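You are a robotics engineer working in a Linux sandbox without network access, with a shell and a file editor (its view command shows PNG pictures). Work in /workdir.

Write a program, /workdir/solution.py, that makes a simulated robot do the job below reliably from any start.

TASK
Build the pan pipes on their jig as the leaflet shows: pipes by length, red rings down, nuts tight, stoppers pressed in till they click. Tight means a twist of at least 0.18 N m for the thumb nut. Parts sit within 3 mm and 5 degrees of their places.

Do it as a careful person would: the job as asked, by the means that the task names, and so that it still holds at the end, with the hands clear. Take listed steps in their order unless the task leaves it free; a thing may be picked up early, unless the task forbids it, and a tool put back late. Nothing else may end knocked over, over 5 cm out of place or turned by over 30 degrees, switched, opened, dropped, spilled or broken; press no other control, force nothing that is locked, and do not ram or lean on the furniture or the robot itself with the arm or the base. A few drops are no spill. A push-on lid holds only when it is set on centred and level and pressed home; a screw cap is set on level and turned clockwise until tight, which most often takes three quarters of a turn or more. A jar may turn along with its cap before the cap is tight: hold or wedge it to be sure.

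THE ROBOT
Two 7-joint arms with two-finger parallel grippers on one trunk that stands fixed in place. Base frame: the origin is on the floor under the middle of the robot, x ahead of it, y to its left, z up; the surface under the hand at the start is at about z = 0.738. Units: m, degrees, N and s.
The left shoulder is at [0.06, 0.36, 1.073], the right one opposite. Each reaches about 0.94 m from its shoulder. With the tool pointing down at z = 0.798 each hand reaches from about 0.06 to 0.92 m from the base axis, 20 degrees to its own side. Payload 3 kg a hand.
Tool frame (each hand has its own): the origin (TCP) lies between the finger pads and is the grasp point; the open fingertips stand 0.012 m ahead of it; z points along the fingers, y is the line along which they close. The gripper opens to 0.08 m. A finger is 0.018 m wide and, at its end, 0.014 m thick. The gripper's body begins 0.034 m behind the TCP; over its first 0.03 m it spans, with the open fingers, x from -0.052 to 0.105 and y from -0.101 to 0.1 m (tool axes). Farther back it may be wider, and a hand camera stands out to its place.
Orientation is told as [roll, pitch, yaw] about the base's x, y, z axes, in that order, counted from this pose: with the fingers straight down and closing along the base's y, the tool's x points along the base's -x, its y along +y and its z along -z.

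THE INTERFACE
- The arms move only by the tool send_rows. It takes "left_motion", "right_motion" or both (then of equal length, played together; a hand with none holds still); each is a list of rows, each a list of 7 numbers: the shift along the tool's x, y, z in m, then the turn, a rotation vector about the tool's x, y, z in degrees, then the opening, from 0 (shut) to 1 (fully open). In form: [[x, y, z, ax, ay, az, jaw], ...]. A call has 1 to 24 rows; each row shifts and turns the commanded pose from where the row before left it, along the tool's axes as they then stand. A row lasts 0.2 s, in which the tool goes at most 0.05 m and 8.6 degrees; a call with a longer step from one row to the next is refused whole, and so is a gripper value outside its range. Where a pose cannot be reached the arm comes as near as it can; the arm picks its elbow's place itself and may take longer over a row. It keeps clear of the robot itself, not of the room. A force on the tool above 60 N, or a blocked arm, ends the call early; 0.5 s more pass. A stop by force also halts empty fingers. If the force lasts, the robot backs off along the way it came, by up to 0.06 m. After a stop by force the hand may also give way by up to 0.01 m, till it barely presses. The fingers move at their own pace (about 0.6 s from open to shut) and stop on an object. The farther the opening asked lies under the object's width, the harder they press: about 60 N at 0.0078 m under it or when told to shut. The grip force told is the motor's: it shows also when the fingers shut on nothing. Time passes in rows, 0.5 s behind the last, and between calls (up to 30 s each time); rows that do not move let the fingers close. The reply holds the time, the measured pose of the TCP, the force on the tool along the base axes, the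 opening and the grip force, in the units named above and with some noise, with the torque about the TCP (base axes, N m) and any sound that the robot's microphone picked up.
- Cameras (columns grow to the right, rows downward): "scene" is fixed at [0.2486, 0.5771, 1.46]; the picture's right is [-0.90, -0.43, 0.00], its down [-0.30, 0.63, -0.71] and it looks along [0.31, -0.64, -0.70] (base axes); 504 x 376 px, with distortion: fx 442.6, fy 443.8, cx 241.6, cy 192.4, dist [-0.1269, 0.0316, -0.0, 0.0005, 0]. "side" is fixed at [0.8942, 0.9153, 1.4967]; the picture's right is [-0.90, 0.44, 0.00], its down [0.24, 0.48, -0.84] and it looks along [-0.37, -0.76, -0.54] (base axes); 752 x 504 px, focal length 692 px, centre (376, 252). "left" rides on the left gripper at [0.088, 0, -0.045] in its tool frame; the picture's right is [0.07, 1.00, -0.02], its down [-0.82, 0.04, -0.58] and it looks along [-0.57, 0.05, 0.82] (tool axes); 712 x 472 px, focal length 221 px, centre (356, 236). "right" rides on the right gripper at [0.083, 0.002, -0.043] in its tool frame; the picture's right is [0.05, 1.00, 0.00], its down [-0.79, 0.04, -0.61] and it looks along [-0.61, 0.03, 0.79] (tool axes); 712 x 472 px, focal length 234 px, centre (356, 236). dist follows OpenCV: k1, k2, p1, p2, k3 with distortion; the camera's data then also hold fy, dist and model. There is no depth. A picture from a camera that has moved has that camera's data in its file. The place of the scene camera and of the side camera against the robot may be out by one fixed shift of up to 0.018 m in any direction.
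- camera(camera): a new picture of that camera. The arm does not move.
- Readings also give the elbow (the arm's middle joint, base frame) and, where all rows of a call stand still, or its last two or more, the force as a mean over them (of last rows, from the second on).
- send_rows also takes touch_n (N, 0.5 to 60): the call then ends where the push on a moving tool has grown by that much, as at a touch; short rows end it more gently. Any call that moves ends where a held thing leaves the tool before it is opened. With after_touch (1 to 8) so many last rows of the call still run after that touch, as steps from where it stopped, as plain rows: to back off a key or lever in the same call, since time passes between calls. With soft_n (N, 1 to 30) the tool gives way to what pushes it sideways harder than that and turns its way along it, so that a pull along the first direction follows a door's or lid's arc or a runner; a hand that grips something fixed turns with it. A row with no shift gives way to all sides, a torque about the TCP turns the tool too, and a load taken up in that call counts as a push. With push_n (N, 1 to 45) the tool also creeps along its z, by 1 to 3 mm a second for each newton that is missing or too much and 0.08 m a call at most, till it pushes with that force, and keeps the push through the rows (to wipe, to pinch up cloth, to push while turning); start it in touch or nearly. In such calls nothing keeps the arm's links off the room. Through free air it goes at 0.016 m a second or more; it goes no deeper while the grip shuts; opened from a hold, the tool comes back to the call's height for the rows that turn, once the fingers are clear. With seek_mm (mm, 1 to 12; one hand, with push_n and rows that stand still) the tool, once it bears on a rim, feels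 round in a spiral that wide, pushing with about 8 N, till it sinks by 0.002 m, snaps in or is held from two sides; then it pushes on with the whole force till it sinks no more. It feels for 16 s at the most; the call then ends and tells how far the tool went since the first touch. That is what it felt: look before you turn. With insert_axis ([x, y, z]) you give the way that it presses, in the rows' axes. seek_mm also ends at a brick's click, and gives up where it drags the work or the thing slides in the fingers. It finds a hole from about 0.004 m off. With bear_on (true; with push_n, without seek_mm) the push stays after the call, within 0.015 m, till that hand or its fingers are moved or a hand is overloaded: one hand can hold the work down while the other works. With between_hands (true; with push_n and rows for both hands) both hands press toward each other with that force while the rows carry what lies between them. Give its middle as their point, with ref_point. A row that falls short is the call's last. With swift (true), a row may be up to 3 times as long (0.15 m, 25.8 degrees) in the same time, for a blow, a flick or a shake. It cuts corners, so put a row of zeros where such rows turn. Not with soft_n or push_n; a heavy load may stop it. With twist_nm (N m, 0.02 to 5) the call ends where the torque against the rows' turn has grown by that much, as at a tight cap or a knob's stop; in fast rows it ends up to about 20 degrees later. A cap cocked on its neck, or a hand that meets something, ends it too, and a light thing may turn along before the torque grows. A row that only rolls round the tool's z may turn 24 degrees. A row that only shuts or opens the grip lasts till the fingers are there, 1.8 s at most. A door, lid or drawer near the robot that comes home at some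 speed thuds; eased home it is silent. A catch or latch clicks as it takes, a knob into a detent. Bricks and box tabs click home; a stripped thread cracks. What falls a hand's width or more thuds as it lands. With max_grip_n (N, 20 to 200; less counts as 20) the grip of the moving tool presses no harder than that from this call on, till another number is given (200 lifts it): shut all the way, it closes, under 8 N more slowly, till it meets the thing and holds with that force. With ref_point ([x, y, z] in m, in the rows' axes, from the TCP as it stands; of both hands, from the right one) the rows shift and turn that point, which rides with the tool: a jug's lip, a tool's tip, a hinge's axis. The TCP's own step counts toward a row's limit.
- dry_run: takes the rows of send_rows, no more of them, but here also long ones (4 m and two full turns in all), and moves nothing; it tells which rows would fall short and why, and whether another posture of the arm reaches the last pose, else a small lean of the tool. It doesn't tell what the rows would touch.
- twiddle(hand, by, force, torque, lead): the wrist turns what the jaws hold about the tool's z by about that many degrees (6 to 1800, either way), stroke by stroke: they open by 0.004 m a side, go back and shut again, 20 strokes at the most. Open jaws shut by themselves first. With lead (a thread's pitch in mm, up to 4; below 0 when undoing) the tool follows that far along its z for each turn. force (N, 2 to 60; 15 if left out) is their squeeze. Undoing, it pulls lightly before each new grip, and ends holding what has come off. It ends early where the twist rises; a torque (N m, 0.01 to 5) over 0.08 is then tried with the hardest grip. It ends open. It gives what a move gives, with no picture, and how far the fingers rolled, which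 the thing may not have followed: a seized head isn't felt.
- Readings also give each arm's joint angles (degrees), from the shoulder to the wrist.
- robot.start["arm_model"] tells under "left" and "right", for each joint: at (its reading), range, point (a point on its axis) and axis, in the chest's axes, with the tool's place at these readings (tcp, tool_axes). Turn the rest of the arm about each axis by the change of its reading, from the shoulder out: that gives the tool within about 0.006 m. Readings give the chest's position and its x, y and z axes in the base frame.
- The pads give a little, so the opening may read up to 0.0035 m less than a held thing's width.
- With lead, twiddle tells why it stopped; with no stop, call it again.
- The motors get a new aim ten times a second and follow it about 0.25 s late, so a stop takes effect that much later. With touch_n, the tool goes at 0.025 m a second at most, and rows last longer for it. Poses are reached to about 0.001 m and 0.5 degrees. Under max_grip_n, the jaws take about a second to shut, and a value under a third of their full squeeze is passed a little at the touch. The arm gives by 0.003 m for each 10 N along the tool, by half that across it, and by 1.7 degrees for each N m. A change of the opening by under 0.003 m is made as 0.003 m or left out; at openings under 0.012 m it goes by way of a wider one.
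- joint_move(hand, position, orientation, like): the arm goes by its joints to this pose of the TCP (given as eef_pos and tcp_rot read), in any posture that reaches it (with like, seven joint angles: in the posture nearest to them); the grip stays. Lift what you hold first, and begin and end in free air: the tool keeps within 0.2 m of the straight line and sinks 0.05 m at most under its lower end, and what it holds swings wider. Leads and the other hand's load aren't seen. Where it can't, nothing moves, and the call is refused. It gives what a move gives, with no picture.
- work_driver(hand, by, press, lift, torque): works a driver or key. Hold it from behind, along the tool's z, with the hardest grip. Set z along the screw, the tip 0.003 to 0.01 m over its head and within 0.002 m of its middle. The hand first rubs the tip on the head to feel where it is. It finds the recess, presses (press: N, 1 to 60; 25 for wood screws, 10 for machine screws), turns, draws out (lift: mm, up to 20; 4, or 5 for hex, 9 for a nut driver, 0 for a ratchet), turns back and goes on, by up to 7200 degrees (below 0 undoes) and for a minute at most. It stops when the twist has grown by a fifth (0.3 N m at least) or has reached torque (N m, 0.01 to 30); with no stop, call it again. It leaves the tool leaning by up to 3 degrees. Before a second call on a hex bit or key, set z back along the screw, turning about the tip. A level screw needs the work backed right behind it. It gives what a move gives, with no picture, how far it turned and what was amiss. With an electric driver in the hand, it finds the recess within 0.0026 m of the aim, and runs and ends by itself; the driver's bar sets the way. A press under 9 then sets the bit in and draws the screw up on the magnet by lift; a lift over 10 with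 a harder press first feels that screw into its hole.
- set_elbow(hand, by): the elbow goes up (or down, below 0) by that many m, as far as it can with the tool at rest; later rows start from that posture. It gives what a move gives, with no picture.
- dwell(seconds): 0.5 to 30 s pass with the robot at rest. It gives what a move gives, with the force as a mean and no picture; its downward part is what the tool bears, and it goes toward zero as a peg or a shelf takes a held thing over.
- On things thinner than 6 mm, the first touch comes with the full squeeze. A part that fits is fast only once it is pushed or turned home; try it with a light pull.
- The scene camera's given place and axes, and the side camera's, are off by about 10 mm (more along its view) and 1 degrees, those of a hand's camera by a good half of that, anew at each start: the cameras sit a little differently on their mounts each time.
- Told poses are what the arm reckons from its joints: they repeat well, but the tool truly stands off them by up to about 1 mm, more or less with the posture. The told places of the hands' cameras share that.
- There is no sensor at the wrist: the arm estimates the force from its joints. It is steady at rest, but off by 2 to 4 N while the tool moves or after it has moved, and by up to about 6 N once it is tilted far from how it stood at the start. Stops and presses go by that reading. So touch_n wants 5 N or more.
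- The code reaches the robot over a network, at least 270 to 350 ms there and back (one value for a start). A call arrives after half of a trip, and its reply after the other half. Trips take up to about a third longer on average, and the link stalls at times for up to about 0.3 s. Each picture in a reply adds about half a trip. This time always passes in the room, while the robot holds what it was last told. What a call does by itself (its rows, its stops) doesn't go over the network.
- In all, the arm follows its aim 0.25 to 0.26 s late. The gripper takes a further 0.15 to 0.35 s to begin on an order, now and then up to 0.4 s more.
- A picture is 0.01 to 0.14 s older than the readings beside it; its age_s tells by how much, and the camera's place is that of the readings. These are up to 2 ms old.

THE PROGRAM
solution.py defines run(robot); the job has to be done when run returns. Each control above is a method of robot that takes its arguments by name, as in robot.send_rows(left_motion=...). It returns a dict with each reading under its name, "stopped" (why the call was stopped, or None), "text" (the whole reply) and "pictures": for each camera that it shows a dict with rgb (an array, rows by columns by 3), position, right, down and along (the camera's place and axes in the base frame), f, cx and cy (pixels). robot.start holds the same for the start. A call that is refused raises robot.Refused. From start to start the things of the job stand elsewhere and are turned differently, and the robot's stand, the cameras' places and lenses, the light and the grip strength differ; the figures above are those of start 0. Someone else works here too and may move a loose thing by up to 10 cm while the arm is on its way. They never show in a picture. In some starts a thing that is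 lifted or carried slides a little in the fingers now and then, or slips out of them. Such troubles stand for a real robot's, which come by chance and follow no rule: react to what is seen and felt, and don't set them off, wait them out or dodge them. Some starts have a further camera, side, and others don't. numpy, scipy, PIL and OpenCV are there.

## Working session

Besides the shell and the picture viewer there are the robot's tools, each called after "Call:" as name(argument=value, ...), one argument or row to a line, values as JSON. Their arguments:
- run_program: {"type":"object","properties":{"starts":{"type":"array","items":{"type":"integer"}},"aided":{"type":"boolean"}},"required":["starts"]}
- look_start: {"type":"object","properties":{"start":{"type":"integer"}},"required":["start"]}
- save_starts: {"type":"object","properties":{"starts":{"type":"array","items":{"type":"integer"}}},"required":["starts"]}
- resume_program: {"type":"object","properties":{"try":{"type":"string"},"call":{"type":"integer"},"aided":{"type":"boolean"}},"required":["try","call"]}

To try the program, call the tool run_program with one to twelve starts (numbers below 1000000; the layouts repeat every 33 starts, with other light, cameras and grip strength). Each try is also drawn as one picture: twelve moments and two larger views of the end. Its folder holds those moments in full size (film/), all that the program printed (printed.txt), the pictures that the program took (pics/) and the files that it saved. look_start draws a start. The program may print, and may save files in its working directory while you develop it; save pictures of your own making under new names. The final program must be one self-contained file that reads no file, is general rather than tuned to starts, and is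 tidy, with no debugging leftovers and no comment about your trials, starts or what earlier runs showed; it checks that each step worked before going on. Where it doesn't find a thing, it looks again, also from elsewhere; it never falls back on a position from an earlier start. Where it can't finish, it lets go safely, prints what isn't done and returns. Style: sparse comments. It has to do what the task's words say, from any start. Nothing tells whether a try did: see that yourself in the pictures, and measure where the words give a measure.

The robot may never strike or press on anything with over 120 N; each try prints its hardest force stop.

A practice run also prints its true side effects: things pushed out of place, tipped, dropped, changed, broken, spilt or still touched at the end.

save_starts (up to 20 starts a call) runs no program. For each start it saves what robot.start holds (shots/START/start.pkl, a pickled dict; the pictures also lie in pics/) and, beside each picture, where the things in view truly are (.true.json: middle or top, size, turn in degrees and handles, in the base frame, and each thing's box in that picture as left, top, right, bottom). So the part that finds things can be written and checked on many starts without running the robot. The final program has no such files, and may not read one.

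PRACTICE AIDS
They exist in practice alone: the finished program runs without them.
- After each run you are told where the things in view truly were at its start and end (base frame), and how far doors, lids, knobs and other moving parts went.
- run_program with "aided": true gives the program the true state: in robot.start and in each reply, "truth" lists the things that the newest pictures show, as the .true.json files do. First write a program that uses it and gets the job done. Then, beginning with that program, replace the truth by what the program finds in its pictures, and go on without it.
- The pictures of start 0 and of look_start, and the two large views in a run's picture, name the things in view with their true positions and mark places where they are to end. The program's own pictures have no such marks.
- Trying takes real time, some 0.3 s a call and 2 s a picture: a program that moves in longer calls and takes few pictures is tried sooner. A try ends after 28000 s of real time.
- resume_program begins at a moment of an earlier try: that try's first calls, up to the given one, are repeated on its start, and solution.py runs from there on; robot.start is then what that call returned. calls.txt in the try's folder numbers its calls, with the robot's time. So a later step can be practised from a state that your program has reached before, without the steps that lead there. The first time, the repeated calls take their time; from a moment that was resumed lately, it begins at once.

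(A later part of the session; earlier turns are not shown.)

```bash
cd /workdir/src && cat c_bench.py
```

```text
def family(kind):
    return 'pipe' if kind in PIPES else kind.split()[-1]


def stance(thing):
    """1 if it stands, 0 if it lies, -1 if it stands on its head."""
    return round(thing.T[2, 2] * .8)


def leans(thing):
    return thing.radius > 30 and abs(thing.T[2, 2]) < .985


def doubt_of(thing, shift):
    if family(thing.kind) == 'band':
        return shift, shift, 2, 0 if thing.T[2, 2] > .998 else 3 * shift, 1, shift / 3
    if not stance(thing):
        return shift, shift, 0, 0, 0, shift * 110 / thing.height
    return shift, shift, 0, 0, 0, 0


class Bench:
    """What is known of the work. The tray's x runs to the robot's left and its y toward the robot."""
    SURE = {'band': .36, 'nut': .52, 'pipe': .38, 'stopper': .33, 'jig': .3}
    CLEAR = 1.35

    def __init__(self, rings):
        self.rings, self.scale, self.mat = rings, rings.scale, rings.T[2, 3]
        self.fixed = [rings, self.make('pegs', rings.T)]
        self.jig = self.make('jig', rings.T @ pose([0, -102.4 * self.scale, 0]))
        self.built, self.loose, self.held = [self.jig], [], []

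    def make(self, kind, T):
        return Thing(kind, T, self.scale)

    @property
    def things(self):
        return self.fixed + self.built + self.loose

    @property
    def missing(self):
        kinds = [thing.kind for thing in self.things + self.held]
        return [kind for kind, count in KIT.items() if kinds.count(kind) < count]

    def ground(self, point):
        x, y, _ = self.rings.local(point)
        return self.mat - 10 * (abs(x) > 400 or not -200 < y < 115)

    def covers(self, point):
        x, y, _ = self.rings.local(point)
        return abs(x) < 500 and -245 < y < 175

    def bears(self, foot):
        under, over = np.min([thing.distance(foot + np.outer((0, 4), UP)) for thing in [self.rings, *self.built[:3]]], 0)
        return over > 1 and under < 1.5 or abs(foot[2] - self.ground(foot)) < 1 and self.jig.distance(foot[None])[0] > 7

    def spots(self, view, uv, height):
        """Where a point may be that is seen at uv and lies that high over the table, the mat or a part of the work."""
        points = [view.on_level(uv, self.mat + (level + height) * self.scale) for level in LEVELS]
        return [point for point in points if self.bears(point - UP * height * self.scale)]

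    def laid(self, kind, point, at, yaw=0., pitch=0.):
        return self.make(kind, pose(point, yaw, pitch) @ pose(-UP * at * self.scale))

    def discs(self, view, height, *rims):
        return view.discs(self.rings.T @ pose(UP * height * self.scale), (510, 270), *rims)

    def best_views(self, thing, views):
        traces = sorted((Trace([thing], view, self.things) for view in views), key=lambda trace: -trace.weight.sum())
        return [trace.view for trace in traces if trace.share > .4][:3]

    def evidence(self, thing, views, level=0):
        return sum(Trace([thing], view, self.things).evidence(level) for view in views)

    def variants(self, thing):
        """What looks like the thing in part: a pipe of another length, a band that lies some holes farther on."""
        shifts = HOLES_X[:7] - HOLES_X[3] if family(thing.kind) == 'band' else [0]
        return [self.make(kind, thing.T @ pose([shift * self.scale, 0, 0]))
                for kind in KIT if family(kind) == family(thing.kind) for shift in shifts]

    def best_variant(self, thing, views):
        fit([thing], views, doubt_of(thing, 3), self.things)
        thing = max(self.variants(thing), key=lambda variant: self.evidence(variant, views))
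        return -self.evidence(thing, views), [thing]

    def guess_bands(self, view, views):
        for T in find_rows(*self.discs(view, 17, (8.95 * self.scale, 0, -1)), HOLES_X * self.scale, 3):
            band = self.make('plain band', T @ pose(-UP * BAND_THICK))
            if self.is_free(band) and (best := self.best_views(band, views)):
                yield self.best_variant(band, best)

    def guess_nuts(self, view, views):
        for level in (0, POCKET_FLOOR, BAND_TOP)[:len(views)]:
            for point in find_discs(*self.discs(view, level + NUT_HEIGHT, (12 * self.scale, 1, 1), (2.7, 0, -1)), .35, 14):
                spots = self.spots(view, view.project(point), NUT_HEIGHT)
                yield norm(view.eye - point), [self.laid('nut', spot, NUT_HEIGHT) for spot in spots if abs(spot - point)[2] < 18]

    def guess_stoppers(self, view, _):
        for uv in find_blobs(view, view.levels[0][1][..., GREEN], self.mat, 7, .25, 60):
            yield norm(view.eye - view.on_level(uv, self.mat)), self.stopper_readings(view, uv)

    def stopper_readings(self, view, uv):
        stances = (8, 93, range(0, 360, 30)), (15.7, 0, [0]), (6.6, 180, [0])
        return [self.laid('stopper', spot, 15.5, yaw, pitch)
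                for height, pitch, yaws in stances for spot in self.spots(view, uv, height) for yaw in yaws]

    def guess_pipes(self, view, views):
        """Mouths under which this view and another one show cane."""
        for kind, level in itertools.product(set(PIPES) & set(self.missing), (0, POCKET_FLOOR, BAND_TOP)[:len(self.built)]):
            for point in find_discs(*self.discs(view, level + PIPES[kind], (6.1 * self.scale, 0, -1)), .65, 30):
                for spot in self.spots(view, view.project(point), PIPES[kind]):
                    pipe = self.laid(kind, spot, PIPES[kind])
                    axis = pipe.world(np.linspace(12, PIPES[kind] - 4, 8)[:, None] * UP)
                    if (abs(spot - point)[2] < 18 and view.shows_wood(axis) and sum(other.shows_wood(axis) for other in views) > 1
                            and self.is_free(pipe) and self.evidence(pipe, [view]) > 3
                            and len(best := self.best_views(pipe, views)) > 1 and self.evidence(pipe, best) > 8):
                        yield self.best_variant(pipe, best)

    def is_free(self, thing):
        """Whether the thing has room; it may have knocked small loose things away, and a pipe may stand in the bands."""
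        core, margins = thing.solids[:, :3], {('pipe', 'pipe'): 6.5}
        if thing.kind in PIPES and leans(thing):
            core = np.linspace(8, thing.height - 8, 12)[:, None] * UP
        else:
            margins['pipe', 'band'] = -np.inf
        others = [other for other in self.loose if other.radius > 30 or thing.radius < 30]
        for other in self.built + others + [self.rings] * (thing.kind == 'nut'):
            if (norm(other.middle - thing.middle) < other.radius + thing.radius
                    and min(*other.distance(thing.world(core)), *thing.distance(other.middle[None]))
                    < margins.get((family(thing.kind), family(other.kind)), 2)):
                return False
        return self.covers(thing.middle) and thing.cloud()[:, 2].min() > self.ground(thing.middle) - 10

    def best_reading(self, rivals, views):
        rivals = sorted(rivals, key=lambda thing: -self.evidence(thing, views, 1))[:4]
        scores = {thing: fit([thing], views, doubt_of(thing, 2), self.things) for thing in rivals}
        best = max(rivals, key=lambda thing: self.evidence(thing, views))
        return scores[best] / self.SURE[family(best.kind)], best

    def add(self, thing):
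        if thing.kind in self.missing and self.is_free(thing):
            self.loose.append(thing)

    def adopt(self, guesses, views, least):
        """Takes the best reading of each guess: the clear ones in their rank's order first, then the faint ones."""
        found = []
        for _, rivals in sorted(guesses, key=lambda guess: guess[0]):
            rivals = list(filter(self.is_free, rivals)) if {t.kind for t in rivals} & set(self.missing) else []
            if rivals and (best := self.best_views(rivals[0], views)):
                found.append(self.best_reading(rivals, best))
                if found[-1][0] > self.CLEAR:
                    self.add(found[-1][1])
        for clearness, thing in sorted(found, key=lambda pair: -pair[0]):
            if clearness > least:
                self.add(thing)

    def search(self, views, hasty=False):
        """Looks for what is missing in the views; if hasty, only for what the last one shows clearly."""
        for name, guess in (('pipe', self.guess_pipes), ('band', self.guess_bands), ('stopper', self.guess_stoppers),
                            ('nut', self.guess_nuts)):
            if name in map(family, self.missing):
                self.adopt((place for view in views[-hasty:] for place in guess(view, views)), views, self.CLEAR if hasty else 1)

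    def fallen_bands(self, kind, views):
        """Breeds poses in which all views show a band's colours, and fits those to the edges that match them best."""
        marks = [(x, y, 6, 0) for x in (*spaced(9) * 145, 141, -141) for y in (11, -11)]
        marks = np.array(marks + [(x, 0, z, 1) for x in (POST_X, -POST_X) for z in range(18, 45, 5) if kind == 'post band'])
        random, tints = np.random.default_rng(len(views)), [view.tints(self.things) for view in views]
        for middle in (-200, 0, 200):
            genes = random.normal((middle, -30, 20, 0, 0, 0), (90, 90, 20, 14, 3, 60), (30000, 6))
            for spread in np.geomspace(5, 1, 9):
                turns = Rotation.from_euler('ZYX', genes[:, 3:], degrees=True).as_matrix()
                points = self.rings.world(genes[:, None, :3] + (marks[:, :3] - 6 * UP) @ turns.transpose(0, 2, 1))
                scores = sum(sample(blur(tint, spread * .7), view.project(points)) for view, tint in zip(views, tints))
                scores = scores[:, range(len(marks)), marks[:, 3].astype(int)].sum(1) * (points[..., 2].min(1) > self.mat - 10)
                best = genes[np.argsort(-scores)[:200]]
                genes = random.normal(np.repeat(best, 20, 0), spread * np.array([3, 1, 1.5, .5, .5, 4]))
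            bands = [self.make(kind, pose(self.rings.world(gene[:3]), gene[3] + heading(self.rings.T[:3, 0]), gene[4], gene[5] + roll)
                               @ pose(-6 * UP))
                     for gene in best[:8] for roll in ((0, 12, -12) if kind == 'post band' else range(0, 360, 15))]
            for band in sorted(bands, key=lambda band: -self.evidence(band, views, 1))[:4]:
                fit([band], views, (3, 2, 3, 8, 2, 1), self.things, pose(band.world(6 * UP), heading(band.T[:3, 0])), 3)
                yield band

    def red_spots(self, views):
        """Points in free space that look red in two views or more, each with a view that shows it."""
        found, images = [], [blur(view.redness, 1.5) for view in views]
        for view in views:
            for uv in find_blobs(view, view.redness, self.mat, 3, .03, 25):
                points = np.array([view.on_level(uv, self.mat + z) for z in range(-4, 96, 2)])
                red = np.abs([sample(image, other.project(points)) for other, image in zip(views, images)])
                i = np.sqrt(red).sum(0).argmax()
                if (self.covers(points[i]) and (red[:, i] > .015).sum() > 1 and all(norm(point - points[i]) > 6 for point, _ in found)
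                        and all(thing.distance(points[[i]])[0] > 4 for thing in self.things)):
                    found.append((points[i], view))
        return found

    def fallen_pipes(self, kind, views):
        ways = [(yaw, pitch) for pitch in range(6, 127, 6) for yaw in np.arange(0, 360, 3 / np.sin(np.radians(pitch)))]
        axis = np.linspace(15, PIPES[kind] - 5, 8)[:, None] * UP
        for point, view in self.red_spots(views):
            pipes = [self.laid(kind, point, 5.3, *way) for way in ways]
            pipes = [pipe for pipe in pipes if view.shows_wood(pipe.world(axis)) and self.is_free(pipe)]
            pipes = sorted(pipes, key=lambda pipe: -self.evidence(pipe, [view], 1))[:30]
            best = self.best_views(pipes[0], views) if pipes else []
            for pipe in sorted(pipes, key=lambda pipe: -self.evidence(pipe, best, 1))[:4 * (len(best) > 1)]:
                fit([pipe], best, (4, 3, 3, 2, 4, 0), self.things, pipe.T @ pose(UP * pipe.height / 2), 3)
                pipe.T = pose(pipe.T[:3, 3], heading(pipe.T[:3, 2]), np.degrees(np.arccos(pipe.T[2, 2])))
                ring, *cane = sample(blur(view.redness, 1.5), view.project([point, *pipe.world(axis)]))
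                if ring > 3 * np.median(cane):
                    yield pipe

    def search_fallen(self, views):
        """Looks for missing bands and pipes in any pose."""
        for kind in self.missing:
            if guess := {'band': self.fallen_bands, 'pipe': self.fallen_pipes}.get(family(kind)):
                things = [t for thing in guess(kind, views) for t in self.variants(thing) if t.kind in self.missing and self.is_free(t)]
                self.adopt([(0, sorted(things, key=lambda thing: -self.evidence(thing, views))[:1])], views, 1.1)

    def check(self, view):
        """Follows the loose things that the view shows well. Forgets and returns those that are gone."""
        gone = []
        for thing in list(self.loose):
            sight = view.eye - thing.middle
            if not 100 < norm(sight) < 380 or unit(sight)[2] < .7 or Trace([thing], view, self.things).share < .55:
                continue
            self.loose.remove(thing)
            seen = max((t for t in self.variants(thing) if t.kind == thing.kind), key=lambda t: self.evidence(t, [view], 1))
            clearness, seen = self.best_reading([seen, self.make(thing.kind, thing.T)][:1 + apart(seen.T, thing.T, 1, 1)], [view])
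            if thing.kind == 'stopper' and norm(sight) < 220:
                rivals = self.stopper_readings(view, view.project(seen.world([0, 0, 15.5])))
                clearness, seen = self.best_reading([seen] + rivals, [view])
            thing.T = seen.T
            (self.loose if clearness > .85 else gone).append(thing)
        return gone

    def move_work(self, motion):
        for thing in self.built:
            thing.T = motion @ thing.T

    def follow_work(self, views):
        """Fits the upper band on the jig, or else the jig, and moves the rest of the work with it."""
        mark = self.built[:3][-1]
        seen = self.make(mark.kind, mark.T)
        score = fit([seen], views, (1.5, 1.5, .7 * (mark is not self.jig), 0, 0, .5), set(self.things) - {mark}, rounds=3)
        if score > self.SURE[family(mark.kind)]:
            self.move_work(seen.T @ inv(mark.T))
            return True
        return False

    def follow_top(self, thing, x, views):
        """Measures the top of a post or of a pipe in the jig; the holes of the upper band leave both some play."""
        radius, mouths = (PIPE_RADIUS, thing.holes) if thing.kind in PIPES else (2.8, [])
        top = Thing(thing.kind, thing.T, self.scale, (np.array([rod(x, 0, radius, (thing.height - 25, thing.height))]), mouths))
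        spread = 1.2, 1.2, .7 * (thing.kind in PIPES), 0, 0, 0
        if fit([top], views, spread, set(self.things) - {thing}, rounds=3) > self.SURE['jig']:
            thing.T = top.T

    def follow_tip(self, pipe, view, pivot):
        """Tilts a held pipe about the pivot so that its red ring lies where the view shows it, if it does."""
        facing = np.radians(heading(pipe.local(view.eye)))
        ring = around(facing + 1.3 * spaced(15)) * PIPE_RADIUS + 5.3 * UP
        ring = ring[view.shows(pipe.world(ring), self.things)]
        if len(ring) < 10:
            return False
        shifts = np.array(list(itertools.product(np.arange(-12, 12, .2), np.arange(-6, 6, .2), [0])))
        scores = sample(view.redness, view.project(pipe.world(ring + shifts[:, None]))).mean(1)
        if scores.max() > .04:
            old, new = unit(pipe.world([5.3 * UP, 5.3 * UP + shifts[scores.argmax()]]) - pivot)
            pipe.T = twist([*pivot, *np.degrees(np.cross(old, new))]) @ pose(-pivot) @ pipe.T
        return True

    def is_seated(self, thing, view):
        """False only if the view shows the thing's place, but not the thing."""
        seen, others = self.make(thing.kind, thing.T), set(self.things) - {thing}
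        score = fit([seen], [view], (1.2, 1.2, 1.5, 0, 0, 0), others)
        return (score > .75 * self.SURE[family(thing.kind)] and norm(seen.middle - thing.middle) < 6
                or Trace([thing], view, others).share < .25)

    def find_work(self, view):
        """Searches the view for a jig that has been moved."""
        trace, shifts = Trace([self.jig], view, self.things, self.jig.T), range(-120, 121, 8)
        steps = np.array([(x, y, 0, 0, 0, yaw, 0) for x in shifts for y in shifts for yaw in range(-24, 25, 3)])
        trials = [self.make('jig', self.jig.T @ twist(step)) for step in steps[np.argsort(-trace.match(steps, 2))[:12]]]
        score, best = max(((fit([jig], [view], (5, 5, 0, 0, 0, 2)), jig) for jig in trials), key=lambda pair: pair[0])
        if score > self.SURE['jig']:
            self.move_work(best.T @ inv(self.jig.T))
        return score > self.SURE['jig']
```

```bash
cd /workdir/src && cat d_arm.py e_plan.py
```

```text
DOWNWARD = np.diag([-1., 1., -1., 1.])


class Trouble(Exception):
    """A step did not go as planned."""


class Slip(Trouble):
    """The load has left the fingers."""


class NoWay(Trouble):
    """There is no free way to a pose; nothing has moved."""


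def tool(at, yaw=0., pitch=0., roll=0.):
    """Tool pose; at yaw 0 the camera is on the robot's side, and a positive pitch raises it."""
    return pose(at, yaw, pitch, roll) @ DOWNWARD


def angles(T):
    return Rotation.from_matrix((T @ DOWNWARD)[:3, :3]).as_euler('ZYX', degrees=True)


def shifted(T, shift):
    return pose(shift) @ T


def lifted(T, height):
    """The tool pose that much higher; fingers that close aslant go along their pads."""
    way = UP - T[:3, 1] * T[2, 1] * (abs(T[2, 1]) > .1)
    return shifted(T, way * height / way[2])


def at_level(T, z):
    return shifted(T, UP * (z - T[2, 3]))


def between(a, b, step=45., turn=8.2, long_way=False):
    """Evenly spaced tool poses from a (left out) to b."""
    start, change = angles(a), wrap(angles(b) - angles(a))
    change[0] -= long_way * np.copysign(360, change[0])
    shift = b[:3, 3] - a[:3, 3]
    n = int(max(norm(shift) / step, norm(change) / turn)) + 1
    return [tool(a[:3, 3] + shift * i / n, *(start + change * i / n)) for i in range(1, n + 1)]


def through(*poses):
    return [T for a, b in zip(poses, poses[1:]) for T in between(a, b)]


def parking(rings, arm):
    return tool([335, 450 * arm.sign, rings.T[2, 3] + 360])


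def rows_for(poses, opening):
    steps = inv(poses[:-1]) @ poses[1:]
    turns = Rotation.from_matrix(steps[:, :3, :3]).as_rotvec(degrees=True)
    return np.c_[steps[:, :3, 3] / 1000, turns, [min(opening / 80, 1)] * len(steps)].round(7).tolist()


class Arm:
    def __init__(self, robot, side):
        self.robot, self.side, self.sign = robot, side, 1 if side == 'left' else -1
        self.shoulder = np.array([60., 360. * self.sign, 1073.])
        self.camera, self.reply = Camera(), robot.start
        self.aim, self.opening = self.T, self.gap
        self.load, self.grasp, self.snapped = None, None, False

    def read(self, name):
        return np.array(self.reply[f'{self.side}_{name}'], float)

    @property
    def T(self):
        return tool(self.read('eef_pos') * 1000, *self.read('tcp_rot')[::-1])

    @property
    def gap(self):
        return float(self.read('finger_gap')) * 1000

    def posture(self, poses):
        """For each tool pose, with the elbow up: how far it is inside the arm's limits, the wrist and its hinge."""
        poses = np.reshape(poses, (-1, 4, 4))
        x, z = poses[:, :3, 0], poses[:, :3, 2]
        flange = poses[:, :3, 3] - 207 * z - self.shoulder
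        forearm = unit(unit(flange * [1, 1, 0]) - UP)
        for _ in range(7):
            offset = unit(forearm - z * (forearm * z).sum(1, keepdims=True))
            wrist = flange - 88 * offset
            span, out = norm(wrist, axis=1), unit(wrist * [1, 1, 0])
            bend = np.arccos(np.clip((span ** 2 + 392.8 ** 2 - 326.6 ** 2) / (2 * 392.8 * span), -1, 1))
            rise = np.maximum(np.arcsin(wrist[:, 2] / span) - bend - np.radians(12.1), -1.5)[:, None]
            forearm = out * np.cos(rise) + UP * np.sin(rise)
        hinge = unit(np.cross(forearm, z))
        fifth = np.degrees(np.arccos(np.clip((hinge * np.cross(UP, out)).sum(1), -1, 1)))
        sixth = np.degrees(np.arccos(np.clip((forearm * z).sum(1), -1, 1)))
        seventh = heading([-(offset * x).sum(1), (np.cross(offset, x) * z).sum(1)])
        slack = np.min([(709 - span) / 2, (span - 165) / 5, 105 - fifth, 145 - sixth,
                        154 - np.abs(wrap(seventh + 45 * self.sign))], 0)
        return slack, wrist + self.shoulder, hinge

    def within_reach(self, T):
        """The pose, drawn toward the shoulder as far as the arm's length needs."""
        while norm(self.posture(T)[1] - self.shoulder) > 695:
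            T = shifted(T, unit((self.shoulder - T[:3, 3]) * [1, 1, 0]) * 4)
        return T

    def raised(self, T, level):
        """The pose, raised toward that level as far as the arm reaches."""
        poses = [at_level(T, z) for z in np.arange(level, T[2, 3], -10)] + [T]
        return next((high for high, slack in zip(poses, self.posture(poses)[0]) if slack > -1), T)

    def manages(self, poses):
        marks = [self.aim, *poses[::-(len(poses) // 24 + 1)][::-1]]
        return 'fall short' not in self.robot.dry_run(**{f'{self.side}_motion': rows_for(marks, self.opening)})['text']

    @property
    def twisted(self):
        return abs(self.read('joint angles')[2]) > 45

    def fold(self, goal):
        """Goes by the joints to a pose beside the shoulder, ending with the elbow up."""
        self.reply = self.robot.joint_move(hand=self.side, position=(goal[:3, 3] / 1000).tolist(),
                                           orientation=angles(goal)[::-1].tolist(), like=[-18, -50, 0, 156, 0, 75, -18])
        self.aim = self.T if self.reply['stopped'] else goal

    def send(self, poses, opening=None, rest=0, **options):
        """Runs through the poses, a row each, and tells whether the call was stopped."""
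        self.opening = self.opening if opening is None else opening
        poses = [self.aim, *poses]
        poses += poses[-1:] * rest
        rows = rows_for(poses, self.opening)
        self.aim = poses[-1]
        for i in range(0, len(rows), 24):
            self.reply = self.robot.send_rows(**{f'{self.side}_motion': rows[i:i + 24]}, **options)
            self.snapped |= any(sound in str(self.reply.get('heard')) for sound in ('snap', 'click'))
            if self.reply['stopped'] or i + 24 < len(rows) and apart(poses[i + 24], self.T, 15, 8):
                self.aim = self.T
                break
        if self.load:
            self.load.T = self.T @ self.grasp
            if self.gap < 5 or 'left the tool' in str(self.reply['stopped']):
                raise Slip(f'the {self.load.kind} slipped out of the fingers')
        return bool(self.reply['stopped'])

    def follow(self, poses, opening=None, rest=1, tolerance=25.):
        if self.send(poses, opening, rest):
            raise Trouble(f'the {self.side} arm was stopped: {self.reply["stopped"]}')
        if apart(self.aim, self.T, 3, 2):
            self.aim = self.T
        if apart(poses[-1], self.T, tolerance, tolerance / 2):
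            raise Trouble(f'the {self.side} arm fell short')

    def move(self, goal, step=45., opening=None, rest=1):
        self.follow(between(self.aim, goal, step), opening, rest)

    def settle(self, goal):
        """Comes down on a near goal and aims off by what the joints' friction leaves."""
        above = shifted(goal, 3 * UP)
        self.follow(between(self.aim, above, 10) + between(above, goal, 1.6), tolerance=5)
        self.send([shifted(self.aim @ inv(self.T) @ goal, -1.2 * UP)])

    def rise(self, height):
        self.move(lifted(self.aim, height), 8, rest=0)

    def descend(self, goal, beyond=0., forces=(6, 8)):
        """Goes down to the goal's level, or that far beyond, unless it touches something; tells how far above it ends."""
        for force in forces:
            depth, marks = self.height_over(goal) + beyond, [0.]
            while marks[-1] < depth:
                marks.append(min(marks[-1] + (4 if 5 < marks[-1] < depth - 10 else 1.4), depth))
            touched = self.send([lifted(self.aim, -mark) for mark in marks[1:]], touch_n=force)
            if not touched or self.height_over(goal) < 2:
                break
        return self.height_over(goal)

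    def height_over(self, goal):
        return self.T[2, 3] - goal[2, 3]

    def rub(self, radius):
        """Presses lightly and circles, so that a load that rests on the rim of its seat drops in."""
        low, shares = shifted(self.aim, -3 * UP), np.linspace(0, 1, 45)
        spiral = around(shares * 7 * np.pi) * radius * np.minimum(.3 + shares, 1)[:, None]
        self.send([shifted(low, shift) @ pose(yaw=.5 * np.sin(share * 4 * np.pi)) for shift, share in zip(spiral, shares)]
                  + [low], rest=1)
        self.aim = self.T

    def push(self, floor):
        """Presses ever harder until something snaps or the tool sinks under the floor, and tells the level that it reached."""
        start = self.T
        for force in (15, 25, 35, 45):
            self.send([shifted(self.aim, (start - self.T)[:3, 3] * [1, 1, 0])], rest=5, push_n=force)
            if self.snapped or self.T[2, 3] < floor:
                break
        else:
            self.send([shifted(self.aim, -3.5 * UP)], rest=3)
        level = self.T[2, 3]
        self.send(between(self.aim, shifted(self.aim, 50 * UP), 8), rest=1)
        self.aim = self.T
        return level

    def roll(self, angle, step, **options):
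        """Turns the tool clockwise about its own z and tells whether it was stopped."""
        count = int(abs(angle) / step) + 1
        return self.send([self.aim @ pose(yaw=angle * (i + 1) / count) for i in range(count)], **options)

    def wrench(self, angle):
        """Turns what stands between the open fingers with a hard grip, and tells the torque that ends as they open again."""
        opening = self.opening
        self.jaws(0, max_grip_n=55)
        self.roll(angle, 3.1, rest=1)
        held = self.read('ft_torque')[2]
        self.jaws(opening)
        return held - self.read('ft_torque')[2]

    def jaws(self, opening, rest=0, **options):
        self.send([], opening, rest + 1, **options)

    def look(self):
        picture = self.robot.camera(camera=self.side)['pictures'][self.side]
        return View(picture, self.camera, hand_thing(self.T, self.gap))
# hold: the tool's pose on the thing; builds: whether the thing can be built in when it is held so.
Style = namedtuple('Style', 'cost hold width builds')
Move = namedtuple('Move', 'cost arm thing hold width opening goal rest')
ALL_ROUND = np.array([pose(yaw=yaw) for yaw in range(0, 360, 15)])


@lru_cache
def styles(kind, scale, standing):
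    """The ways to take a thing in that stance, best first."""
    name, top, found = family(kind), Thing(kind, np.eye(4)).height * scale, []
    if name == 'band':
        for x, z in itertools.product(range(-135, 136, 5), (8, 10.5, 13.6, 17)):
            found.append(Style(abs(x) / 8 + z / 2 - 4, tool([x, 0, z]), 28.6 * scale, abs(x) < 50))
        slants = (15, 4), (15, 7.7), (15, 10.5), (30, 4), (30, 7), (45, 4), (60, 14), (75, 17), (90, 10.5), (90, 15), (90, 20)
        for x, yaw, (roll, z) in itertools.product(range(-105, 106, 15), (0, 180), slants):
            width = BAND_THICK if roll > 45 else around(np.radians(roll)) @ (28.6, BAND_THICK, 0)
            hold = pose(UP * BAND_THICK / 2, roll=-roll) @ tool([x, 0, z], yaw)
            found.append(Style(abs(x) / 8 + roll % 90 / 3 + z / 3, hold, width * scale, False))
        if kind == 'post band':
            tips = np.array([(x, 0, POST_TOP) for x in (POST_X, -POST_X)]) * scale
            found = [style for style in found if hand_thing(style.hold, style.width).distance(tips).min() > 1]
            found += [Style(10, tool([x, -pitch / 12, 29], -90, pitch), 11.5, False) for x in tips[:, 0] for pitch in (0, -20, -39, -54)]
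    elif name == 'nut':
        for pitch in (0, -20, -33):
            found.append(Style(-pitch, tool([0, 0, 14.3 - pitch / 14], 0, pitch), 24.6 * scale, not pitch))
    elif name == 'pipe' and standing:
        for (pitch, cost), depth in itertools.product(((0, 0), (-18, 2), (35, 8), (-35, 12)), (15, 5)):
            found.append(Style(cost + 5 - depth / 3, tool([0, 0, top - depth], 0, pitch), 16.8 * scale, True))
    elif name == 'pipe':
        for depth in (14, 22):
            found.append(Style(0, tool([-8, 0, top - depth], 0, -45), 16.8 * scale, False))
        for z, yaw, pitch in itertools.product(np.linspace(5, top - 5, 9), (0, 180), (0, -20, 19, 28, 40)):
            hold = pose(pitch=-90) @ tool([z, 0, 5.6 + min(abs(pitch) / 9, 3)], yaw, pitch)
            found.append(Style(abs(z / top - .5) * 20 + abs(pitch) / 5, hold, 16.8 * scale, False))
    elif standing > 0:
        for pitch in (0, -15, -28, -33, -41):
            found.append(Style(-pitch / 2, tool([0, 0, 10.2 * scale + 13.4 - pitch / 9], 0, pitch), 16.6 * scale, True))
    elif standing < 0:
        for pitch in (-20, -28, -35):
            hold = pose(pitch=180) @ tool([0, 0, 16 - STOPPER_HEIGHT * scale], 0, pitch)
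            found.append(Style(-pitch - 20, hold, 16.6 * scale, False))
    else:
        for pitch in (-48, -43):
            found.append(Style(0, tool([-8, 0, SHANK * scale + 9], 0, pitch), 16.6 * scale, True))
        for yaw, x, z, pitch in itertools.product(range(0, 360, 15), (0, -3, 3, -6, 6), (5.2, 14.4), (0, -12, -23, -35)):
            level = pose(pitch=-93) @ pose([14 * scale, 0, 0], yaw)
            across = apply(inv(level), surface_points(kind) * scale)[:, 1]
            cost = abs(x) + (z - 5.2) * (3 + 2 * (yaw % 180 != 90)) - pitch / 5 + abs(wrap(2 * yaw)) / 60 + abs(wrap(4 * yaw)) / 25
            hold = level @ tool([x, (across.max() + across.min()) / 2, z - pitch / 9], 0, pitch)
            found.append(Style(cost, hold, np.ptp(across) + 1.2, False))
    return sorted(found, key=lambda style: style.cost)


def landings(thing, rest):
    """Poses in which the thing can be let go so that it comes to lie in the rest pose, best first."""
    if family(thing.kind) == 'band':
        rolls = (0, 15, -15, 58, -58)[:5 if thing.kind == 'plain band' else 3]
        return [rest @ pose([0, -14.3 * np.sign(roll), 0], roll=roll) @ pose([0, 14.3 * np.sign(roll), 0]) for roll in rolls]
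    if stance(thing) < 0:
        rest = rest @ pose([-8.5, 0, 6], pitch=22) @ pose(-6 * UP)
    return [rest] if thing.kind in PIPES else [rest, shifted(rest, 14 * UP)]


def within(columns, lows, highs, margin):
    """The points, given and returned as columns, that lie in or near one of the boxes."""
    inside = (columns > np.array(lows)[..., None] - margin) & (columns < np.array(highs)[..., None] + margin)
    return columns.compress(inside.all(1).any(0), 1)


def cheapest(options):
    return min(filter(None, options), key=lambda option: option[0], default=None)


class Room:
    """The obstacles for one arm, as points."""

    def __init__(self, bench, arm, parked, ignore=()):
        self.bench, self.arm, self.laden = bench, arm, arm.load and arm.load not in ignore
        self.things = tuple(thing for thing in bench.things if thing not in [*ignore, arm.load])
        clouds = [thing.cloud((1.8 if thing in bench.loose else 1.3) if thing.kind in PIPES and stance(thing) else 1)
                  for thing in self.things]
        edge = [(x, y, 0) for x in range(-400, 401, 6) for y in (113, 107, 101, 95, 80, 60)]
        other_arm = parked[:3, 3] + list(itertools.product(range(-245, 116, 45), range(-140, 141, 40), range(-270, 361, 45)))
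        self.points = np.vstack(clouds + [bench.rings.world(edge), other_arm])
        heights = range(0, 241, 20)
        self.bounds = bench.rings.world([(x, -258 - z / 2 * (abs(x) < 200), z) for x in range(-480, 481, 20) for z in heights]
                                        + [(x, y, z) for x in (480, -480) for y in range(-255, 150, 20) for z in heights])

    def gaps(self, poses, opening, points):
        """For each pose in turn, how far the hand, its load and the wrist stay from the points, up to 20."""
        bodies = [hand_thing(np.eye(4), opening)]
        if self.laden:
            bodies.append(Thing(self.arm.load.kind, self.arm.grasp, self.arm.load.scale))
        columns = points.T.copy()
        for T, _, wrist, hinge in zip(poses, *self.arm.posture(poses)):
            offsets = within(columns, [wrist], [wrist], 150).T - wrist
            found = [norm(offsets - np.outer(np.clip(offsets @ hinge, -70, 70), hinge), axis=1) - 60, [20]]
            for body in bodies:
                low, high = body.extents(T)
                near = within(within(columns, [low.min(0)], [high.max(0)], 20), low, high, 20)
                found.append(body.distance(apply(inv(T), near.T)))
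            yield np.concatenate(found).min()

    def costs(self, poses, opening):
        """How tight each pose is for the hand and the arm; infinite where it cannot be taken."""
        hand, slack = hand_thing(np.eye(4), opening), self.arm.posture(poses)[0]
        lows = np.array([hand.extents(T)[0][:, 2] for T in poses])
        fair = (slack > 0) & (lows[:, 0] > self.bench.mat + 2) & (lows.min(1) > [self.bench.ground(T[:3, 3]) - 1 for T in poses])
        costs = np.full(len(poses), np.inf)
        if fair.any():
            gaps, bounds = (np.array(list(self.gaps(poses[fair], opening, p))) for p in (self.points, self.bounds))
            raised = self.arm.posture(shifted(poses[fair], 90 * UP))[0]
            reach = norm(poses[fair, :2, 3] - self.arm.shoulder[:2], axis=1)
            costs[fair] = (np.where(gaps > .3, 20 / (1 + np.abs(gaps)), np.inf) + 2 * np.maximum(10 - bounds, 0)
                           + 30 / (2 + slack[fair]) + np.maximum(2 - raised, 0) + np.maximum(300 - reach, 0) / 2)
        return costs

    def route(self, goal, opening, margin, bend, long_way, rises):
        """Up, across and down, by the first of the rises that the obstacles and the arm allow."""
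        start, arm = self.arm.aim, self.arm
        side = unit(np.cross(UP, goal[:3, 3] - start[:3, 3] + [1e-3, 0, 0]))
        at_start, at_goal = self.gaps([start, goal], opening, self.points)
        least_slack = min(0, *arm.posture([start, goal])[0]) - 3
        for rise in rises:
            a, b = (arm.raised(T, max(start[2, 3], goal[2, 3]) + rise) for T in (start, goal))
            across = [a] + between(a, b, (12 if self.laden else 30) / (1 + bool(bend)), 4 if bend else 8.2, long_way)
            across = [shifted(T, side * bend * np.sin(share)) for T, share in zip(across, np.linspace(0, np.pi, len(across)))]
            places = np.array(across)[:, :3, 3]
            needs = np.minimum(margin, at_goal - 1 + .3 * norm(places - b[:3, 3], axis=1))
            if margin < 8:
                needs = np.minimum(needs, at_start - 1 + .2 * norm(places - a[:3, 3], axis=1))
            if (arm.posture(across)[0].min() > least_slack and norm(np.diff(places, axis=0), axis=1).max() < 49
                    and all(gap > need for gap, need in zip(self.gaps(across, opening, self.points), needs))):
                up = between(start, a, 30) + [a] if apart(start, a, 1, 1) else []
                down = [b] + between(b, goal, 25) if apart(goal, b, 1, 1) else [goal]
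                return up + across[1:-1] + between(across[-2], b, 12) + down

    def way_to(self, goal, opening):
        """The widest and straightest route; of the first few, one that the arm manages from its present posture."""
        shapes = list(itertools.product((15, 8, 4), (0, 70, -70, 140, -140), (False, True), (range(0, 261, 20), range(-180, 0, 30))))
        if self.laden and family(self.arm.load.kind) == 'band':
            shapes = list(itertools.product([6], (0, 40, -40), [False], [(0, 12)])) + shapes
        tried = []
        for route in itertools.islice(filter(None, (self.route(goal, opening, *shape) for shape in shapes)), 7):
            if self.arm.manages(route):
                return route
            tried.append(route)
        if not tried:
            raise NoWay(f'no free way for the {self.arm.side} arm')
        return tried[0]


class Planner:
    def __init__(self, bench, arms):
        self.bench, self.arms = bench, arms
        self.random, self.whim, self.chosen = np.random.default_rng(0), 0., {}

    def partner(self, arm):
        return next(other for other in self.arms if other is not arm)

    def room(self, arm, *ignore):
        return Room(self.bench, arm, parking(self.bench.rings, self.partner(arm)), ignore)

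    def choose(self, room, poses, opening, stride=np.inf):
        """The cheapest of the poses that point down, with its cost; after a failure the choice varies."""
        poses = poses[poses[:, 2, 2] < -.6]
        if not len(poses):
            return None
        turns = np.abs(wrap(heading(poses[:, :2, 1].T) - heading(room.arm.aim[:3, 1])))
        costs = (room.costs(poses, opening) + turns / 90 + np.abs(poses[:, 2, :2]) @ (3, 12)
                 + norm(poses[:, :3, 3] - room.arm.aim[:3, 3], axis=1) / stride + self.whim * self.random.random(len(poses)))
        return (costs.min(), poses[costs.argmin()]) if np.isfinite(costs.min()) else None

    def recall(self, room, thing, poses, opening):
        """The choice among grips on the thing, made once for a plan; only on a long one may the fingers close aslant."""
        key = room.arm, room.things, poses.tobytes(), opening
        if key not in self.chosen:
            self.chosen[key] = self.choose(room, poses[np.abs(poses[:, 2, 1]) < (.7 if thing.radius > 30 else .06)], opening)
        return self.chosen[key]

    def sweep(self, arm, at, *ignore):
        """The yaw from which the hand can turn farthest clockwise about that point, and how far."""
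        room, yaws = self.room(arm, *self.bench.built, *ignore), np.arange(0, 360, 10)
        poses = np.array([tool(at, yaw) for yaw in yaws])
        free = (arm.posture(poses)[0] > 0) & (np.array(list(room.gaps(poses, 34, room.points))) > 3)
        runs = [np.argmin([*np.roll(free[::-1], i + 1), False]) * 10 - 10 for i in range(len(yaws))]
        stroke = min(max(runs) // 30 * 30, 210)
        return yaws[np.argmax(runs)] - (max(runs) - stroke) / 2, stroke

    def picks(self, room, thing, holds, width):
        for extra, cost in ((3.5, 8), (6, 3), (12, 0)):
            best = self.recall(room, thing, thing.T @ holds, width + extra)
            if not best:
                return
            yield best[0] + cost, best[1], width + extra

    def carry(self, things, target, building, ignore=()):
        """The best way for one arm to take one of the things to the target pose."""
        best = None
        for thing, arm in itertools.product(things, self.arms):
            room = self.room(arm, thing, *ignore)
            turns = ALL_ROUND[::12] if family(thing.kind) == 'band' else ALL_ROUND
            for style in styles(thing.kind, thing.scale, 0 if leans(thing) and not building else stance(thing)):
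                if best and best.cost < style.cost + 4:
                    break
                holds = turns @ style.hold
                pick = (style.builds or not building) and cheapest(self.picks(room, thing, holds, style.width))
                if building and family(thing.kind) in ('pipe', 'stopper'):  # from the left, the longer pipes would hide it
                    holds = holds[holds[:, 1, 1] > -.8]
                goal = pick and self.recall(room, thing, target @ holds, style.width + 5)
                if goal and building and thing.kind == 'nut':
                    yaw, stroke = self.sweep(arm, goal[1][:3, 3], thing, *ignore)
                    goal = stroke >= 60 and (900 / stroke, tool(goal[1][:3, 3], yaw))
                if goal:
                    cost = style.cost + pick[0] + goal[0] + self.whim * self.random.random()
                    move = Move(cost, arm, thing, inv(thing.T) @ pick[1], style.width, pick[2], goal[1],
                                None if building else target)
                    best = cheapest([best, move])
        return best

    def rests(self, thing, flat, ignore=()):
        """Copies of the thing on free spots of the mat or the battens, lying on its side or standing."""
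        bench, band = self.bench, family(thing.kind) == 'band'
        if band:
            poses = [pose([x, y - 6 * flat, 7.6 + 14.3 * flat], roll=-90 * flat)
                     for y in (75, 68, 82) for x in (0, -60, 60, -165, 165)]
        else:
            spots = list(itertools.product((280, -280, 350, -350), () if flat else (-110, 10)))
            spots += itertools.product((0, -110, 110, -165, 165, -220, 220), (45, 65))
            poses = [pose([x, y, 8.1 * flat], yaw, flat * (93 if thing.kind == 'stopper' else 90))
                     @ pose(-UP * flat * thing.height / 2) for x, y in spots for yaw in (range(0, 360, 30) if flat else [0])]
        others = np.vstack([other.cloud() for other in set(bench.things) - set(ignore) if other is not thing or thing.radius < 30])
        others = others[others[:, 2] > bench.mat + 9 * band]
        rests = [bench.make(thing.kind, bench.rings.T @ T) for T in poses]
        gaps = [rest.distance(others[norm(others - rest.middle, axis=1) < rest.radius + 20]).min(initial=20) for rest in rests]
        return [rest for rest, gap in zip(rests, gaps) if gap > (5 if band else 16)]

    def detour(self, things, seat, ignore, limit):
        """A move that puts one of the things, which all lie alike, down where building it in costs less than the limit."""
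        thing = things[0]
        onward = [move for rest in self.rests(thing, thing.kind == 'stopper' and stance(thing) < 1, ignore)
                  if (move := self.carry([rest], seat, True, [thing, *ignore]))]
        onward = [move.thing.T for move in sorted(onward, key=lambda move: move.cost) if move.cost < limit]
        if move := self.transfer(things, onward[:12], ignore):
            return move
        for rest in self.rests(thing, True, ignore) if leans(thing) else ():
            if (move := self.carry(things, rest.T, False, ignore)) and self.transfer([rest], onward[:3], [thing, *ignore]):
                return move

    def transfer(self, things, rests, ignore):
        for targets in zip(*(landings(things[0], rest) for rest in rests)):
            for target, rest in zip(targets, rests):
                if move := self.carry(things, target, False, ignore):
                    return move._replace(rest=rest)

    def best_move(self, things, seat, ignore):
        best = self.carry(things, seat, True, ignore)
        for _, alike in itertools.groupby(sorted(things, key=stance), stance):
            if not best or best.cost > 30:
                best = cheapest([best, self.detour(list(alike), seat, ignore, best.cost - 5 if best else np.inf)])
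        return best

    def clearing(self, things, seat, ignore):
        """A move that takes another loose thing out of the way to the things or their seat."""
        def nearness(other):
            return norm((np.array([seat[:3, 3]] + [thing.middle for thing in things]) - other.middle)[:, :2], axis=1).min()

        others = sorted((other for other in self.bench.loose if other not in things and nearness(other) < 220), key=nearness)
        if not self.best_move(things, seat, [*ignore, *others]):
            return None
        for other in others[::-1]:
            if self.best_move(things, seat, {*ignore, *others} - {other}):
                others.remove(other)
        for other in others:
            rests = self.rests(other, stance(other) < 1)
            if move := self.transfer([other], [rest.T for rest in rests if nearness(rest) > max(150, nearness(other) + 30)], []):
                return move

    def strokes(self, thing, seat):
        """Strokes of the shut fingers, against its end or on top of it, that slide a long thing out past the jig's end."""
        jig = self.bench.jig
        ends = jig.local(thing.world(np.outer((0, thing.height), UP) if thing.kind in PIPES else [(145, 0, 8), (-145, 0, 8)]))
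        for tail, lead in (ends, ends[::-1]):
            way, out = np.diag(np.sign([lead[0] - tail[0], tail[1], 0]))[:2]
            length = 200 - lead @ way
            if length < 15 or abs(unit(lead - tail)[2]) > .6:
                continue
            rest = self.bench.make(thing.kind, shifted(thing.T, jig.T[:3, :3] @ way * length))
            risk = length / 10 + 3 * max((lead - tail) @ out, 0) + 40 * (not self.best_move([rest], seat, [thing]))
            for arm, pitch, aside, (ahead, up, stroke, cost), guided in itertools.product(
                    self.arms, (0, -9, -16), (0, 6), ((-24, 8.5, length + 9, 0), (15, 20, 50, 30)), (True, False)):
                start = tail + ahead * way + aside * out + up * UP
                end = start + stroke * way - 1.5 * UP + guided * out * min(58 - start @ out, 0) * min(stroke / 150, 1)
                yaw = heading(jig.T[:3, :3] @ -out)
                poses = np.array([tool(at, yaw, pitch) for at in jig.world(np.linspace(start, end, 8))])
                small = [other for other in self.bench.loose if other.radius < 30]
                cost += risk - 10 * guided + self.room(arm, thing).costs(poses[:1], 0)[0] + self.whim * self.random.random()
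                if np.isfinite(cost) and np.isfinite(cost := cost + self.room(arm, thing, *small).costs(poses, 0).max()):
                    yield Move(cost, arm, thing, inv(thing.T) @ poses[0], 0, 0, poses[-1], rest.T)

    def plan(self, kind, seat, *ignore):
        self.chosen.clear()
        things = [thing for thing in self.bench.loose if thing.kind == kind]
        return (self.best_move(things, seat, ignore) or self.clearing(things, seat, ignore)
                or cheapest(move for thing in things if thing.radius > 30 for move in self.strokes(thing, seat)))
```

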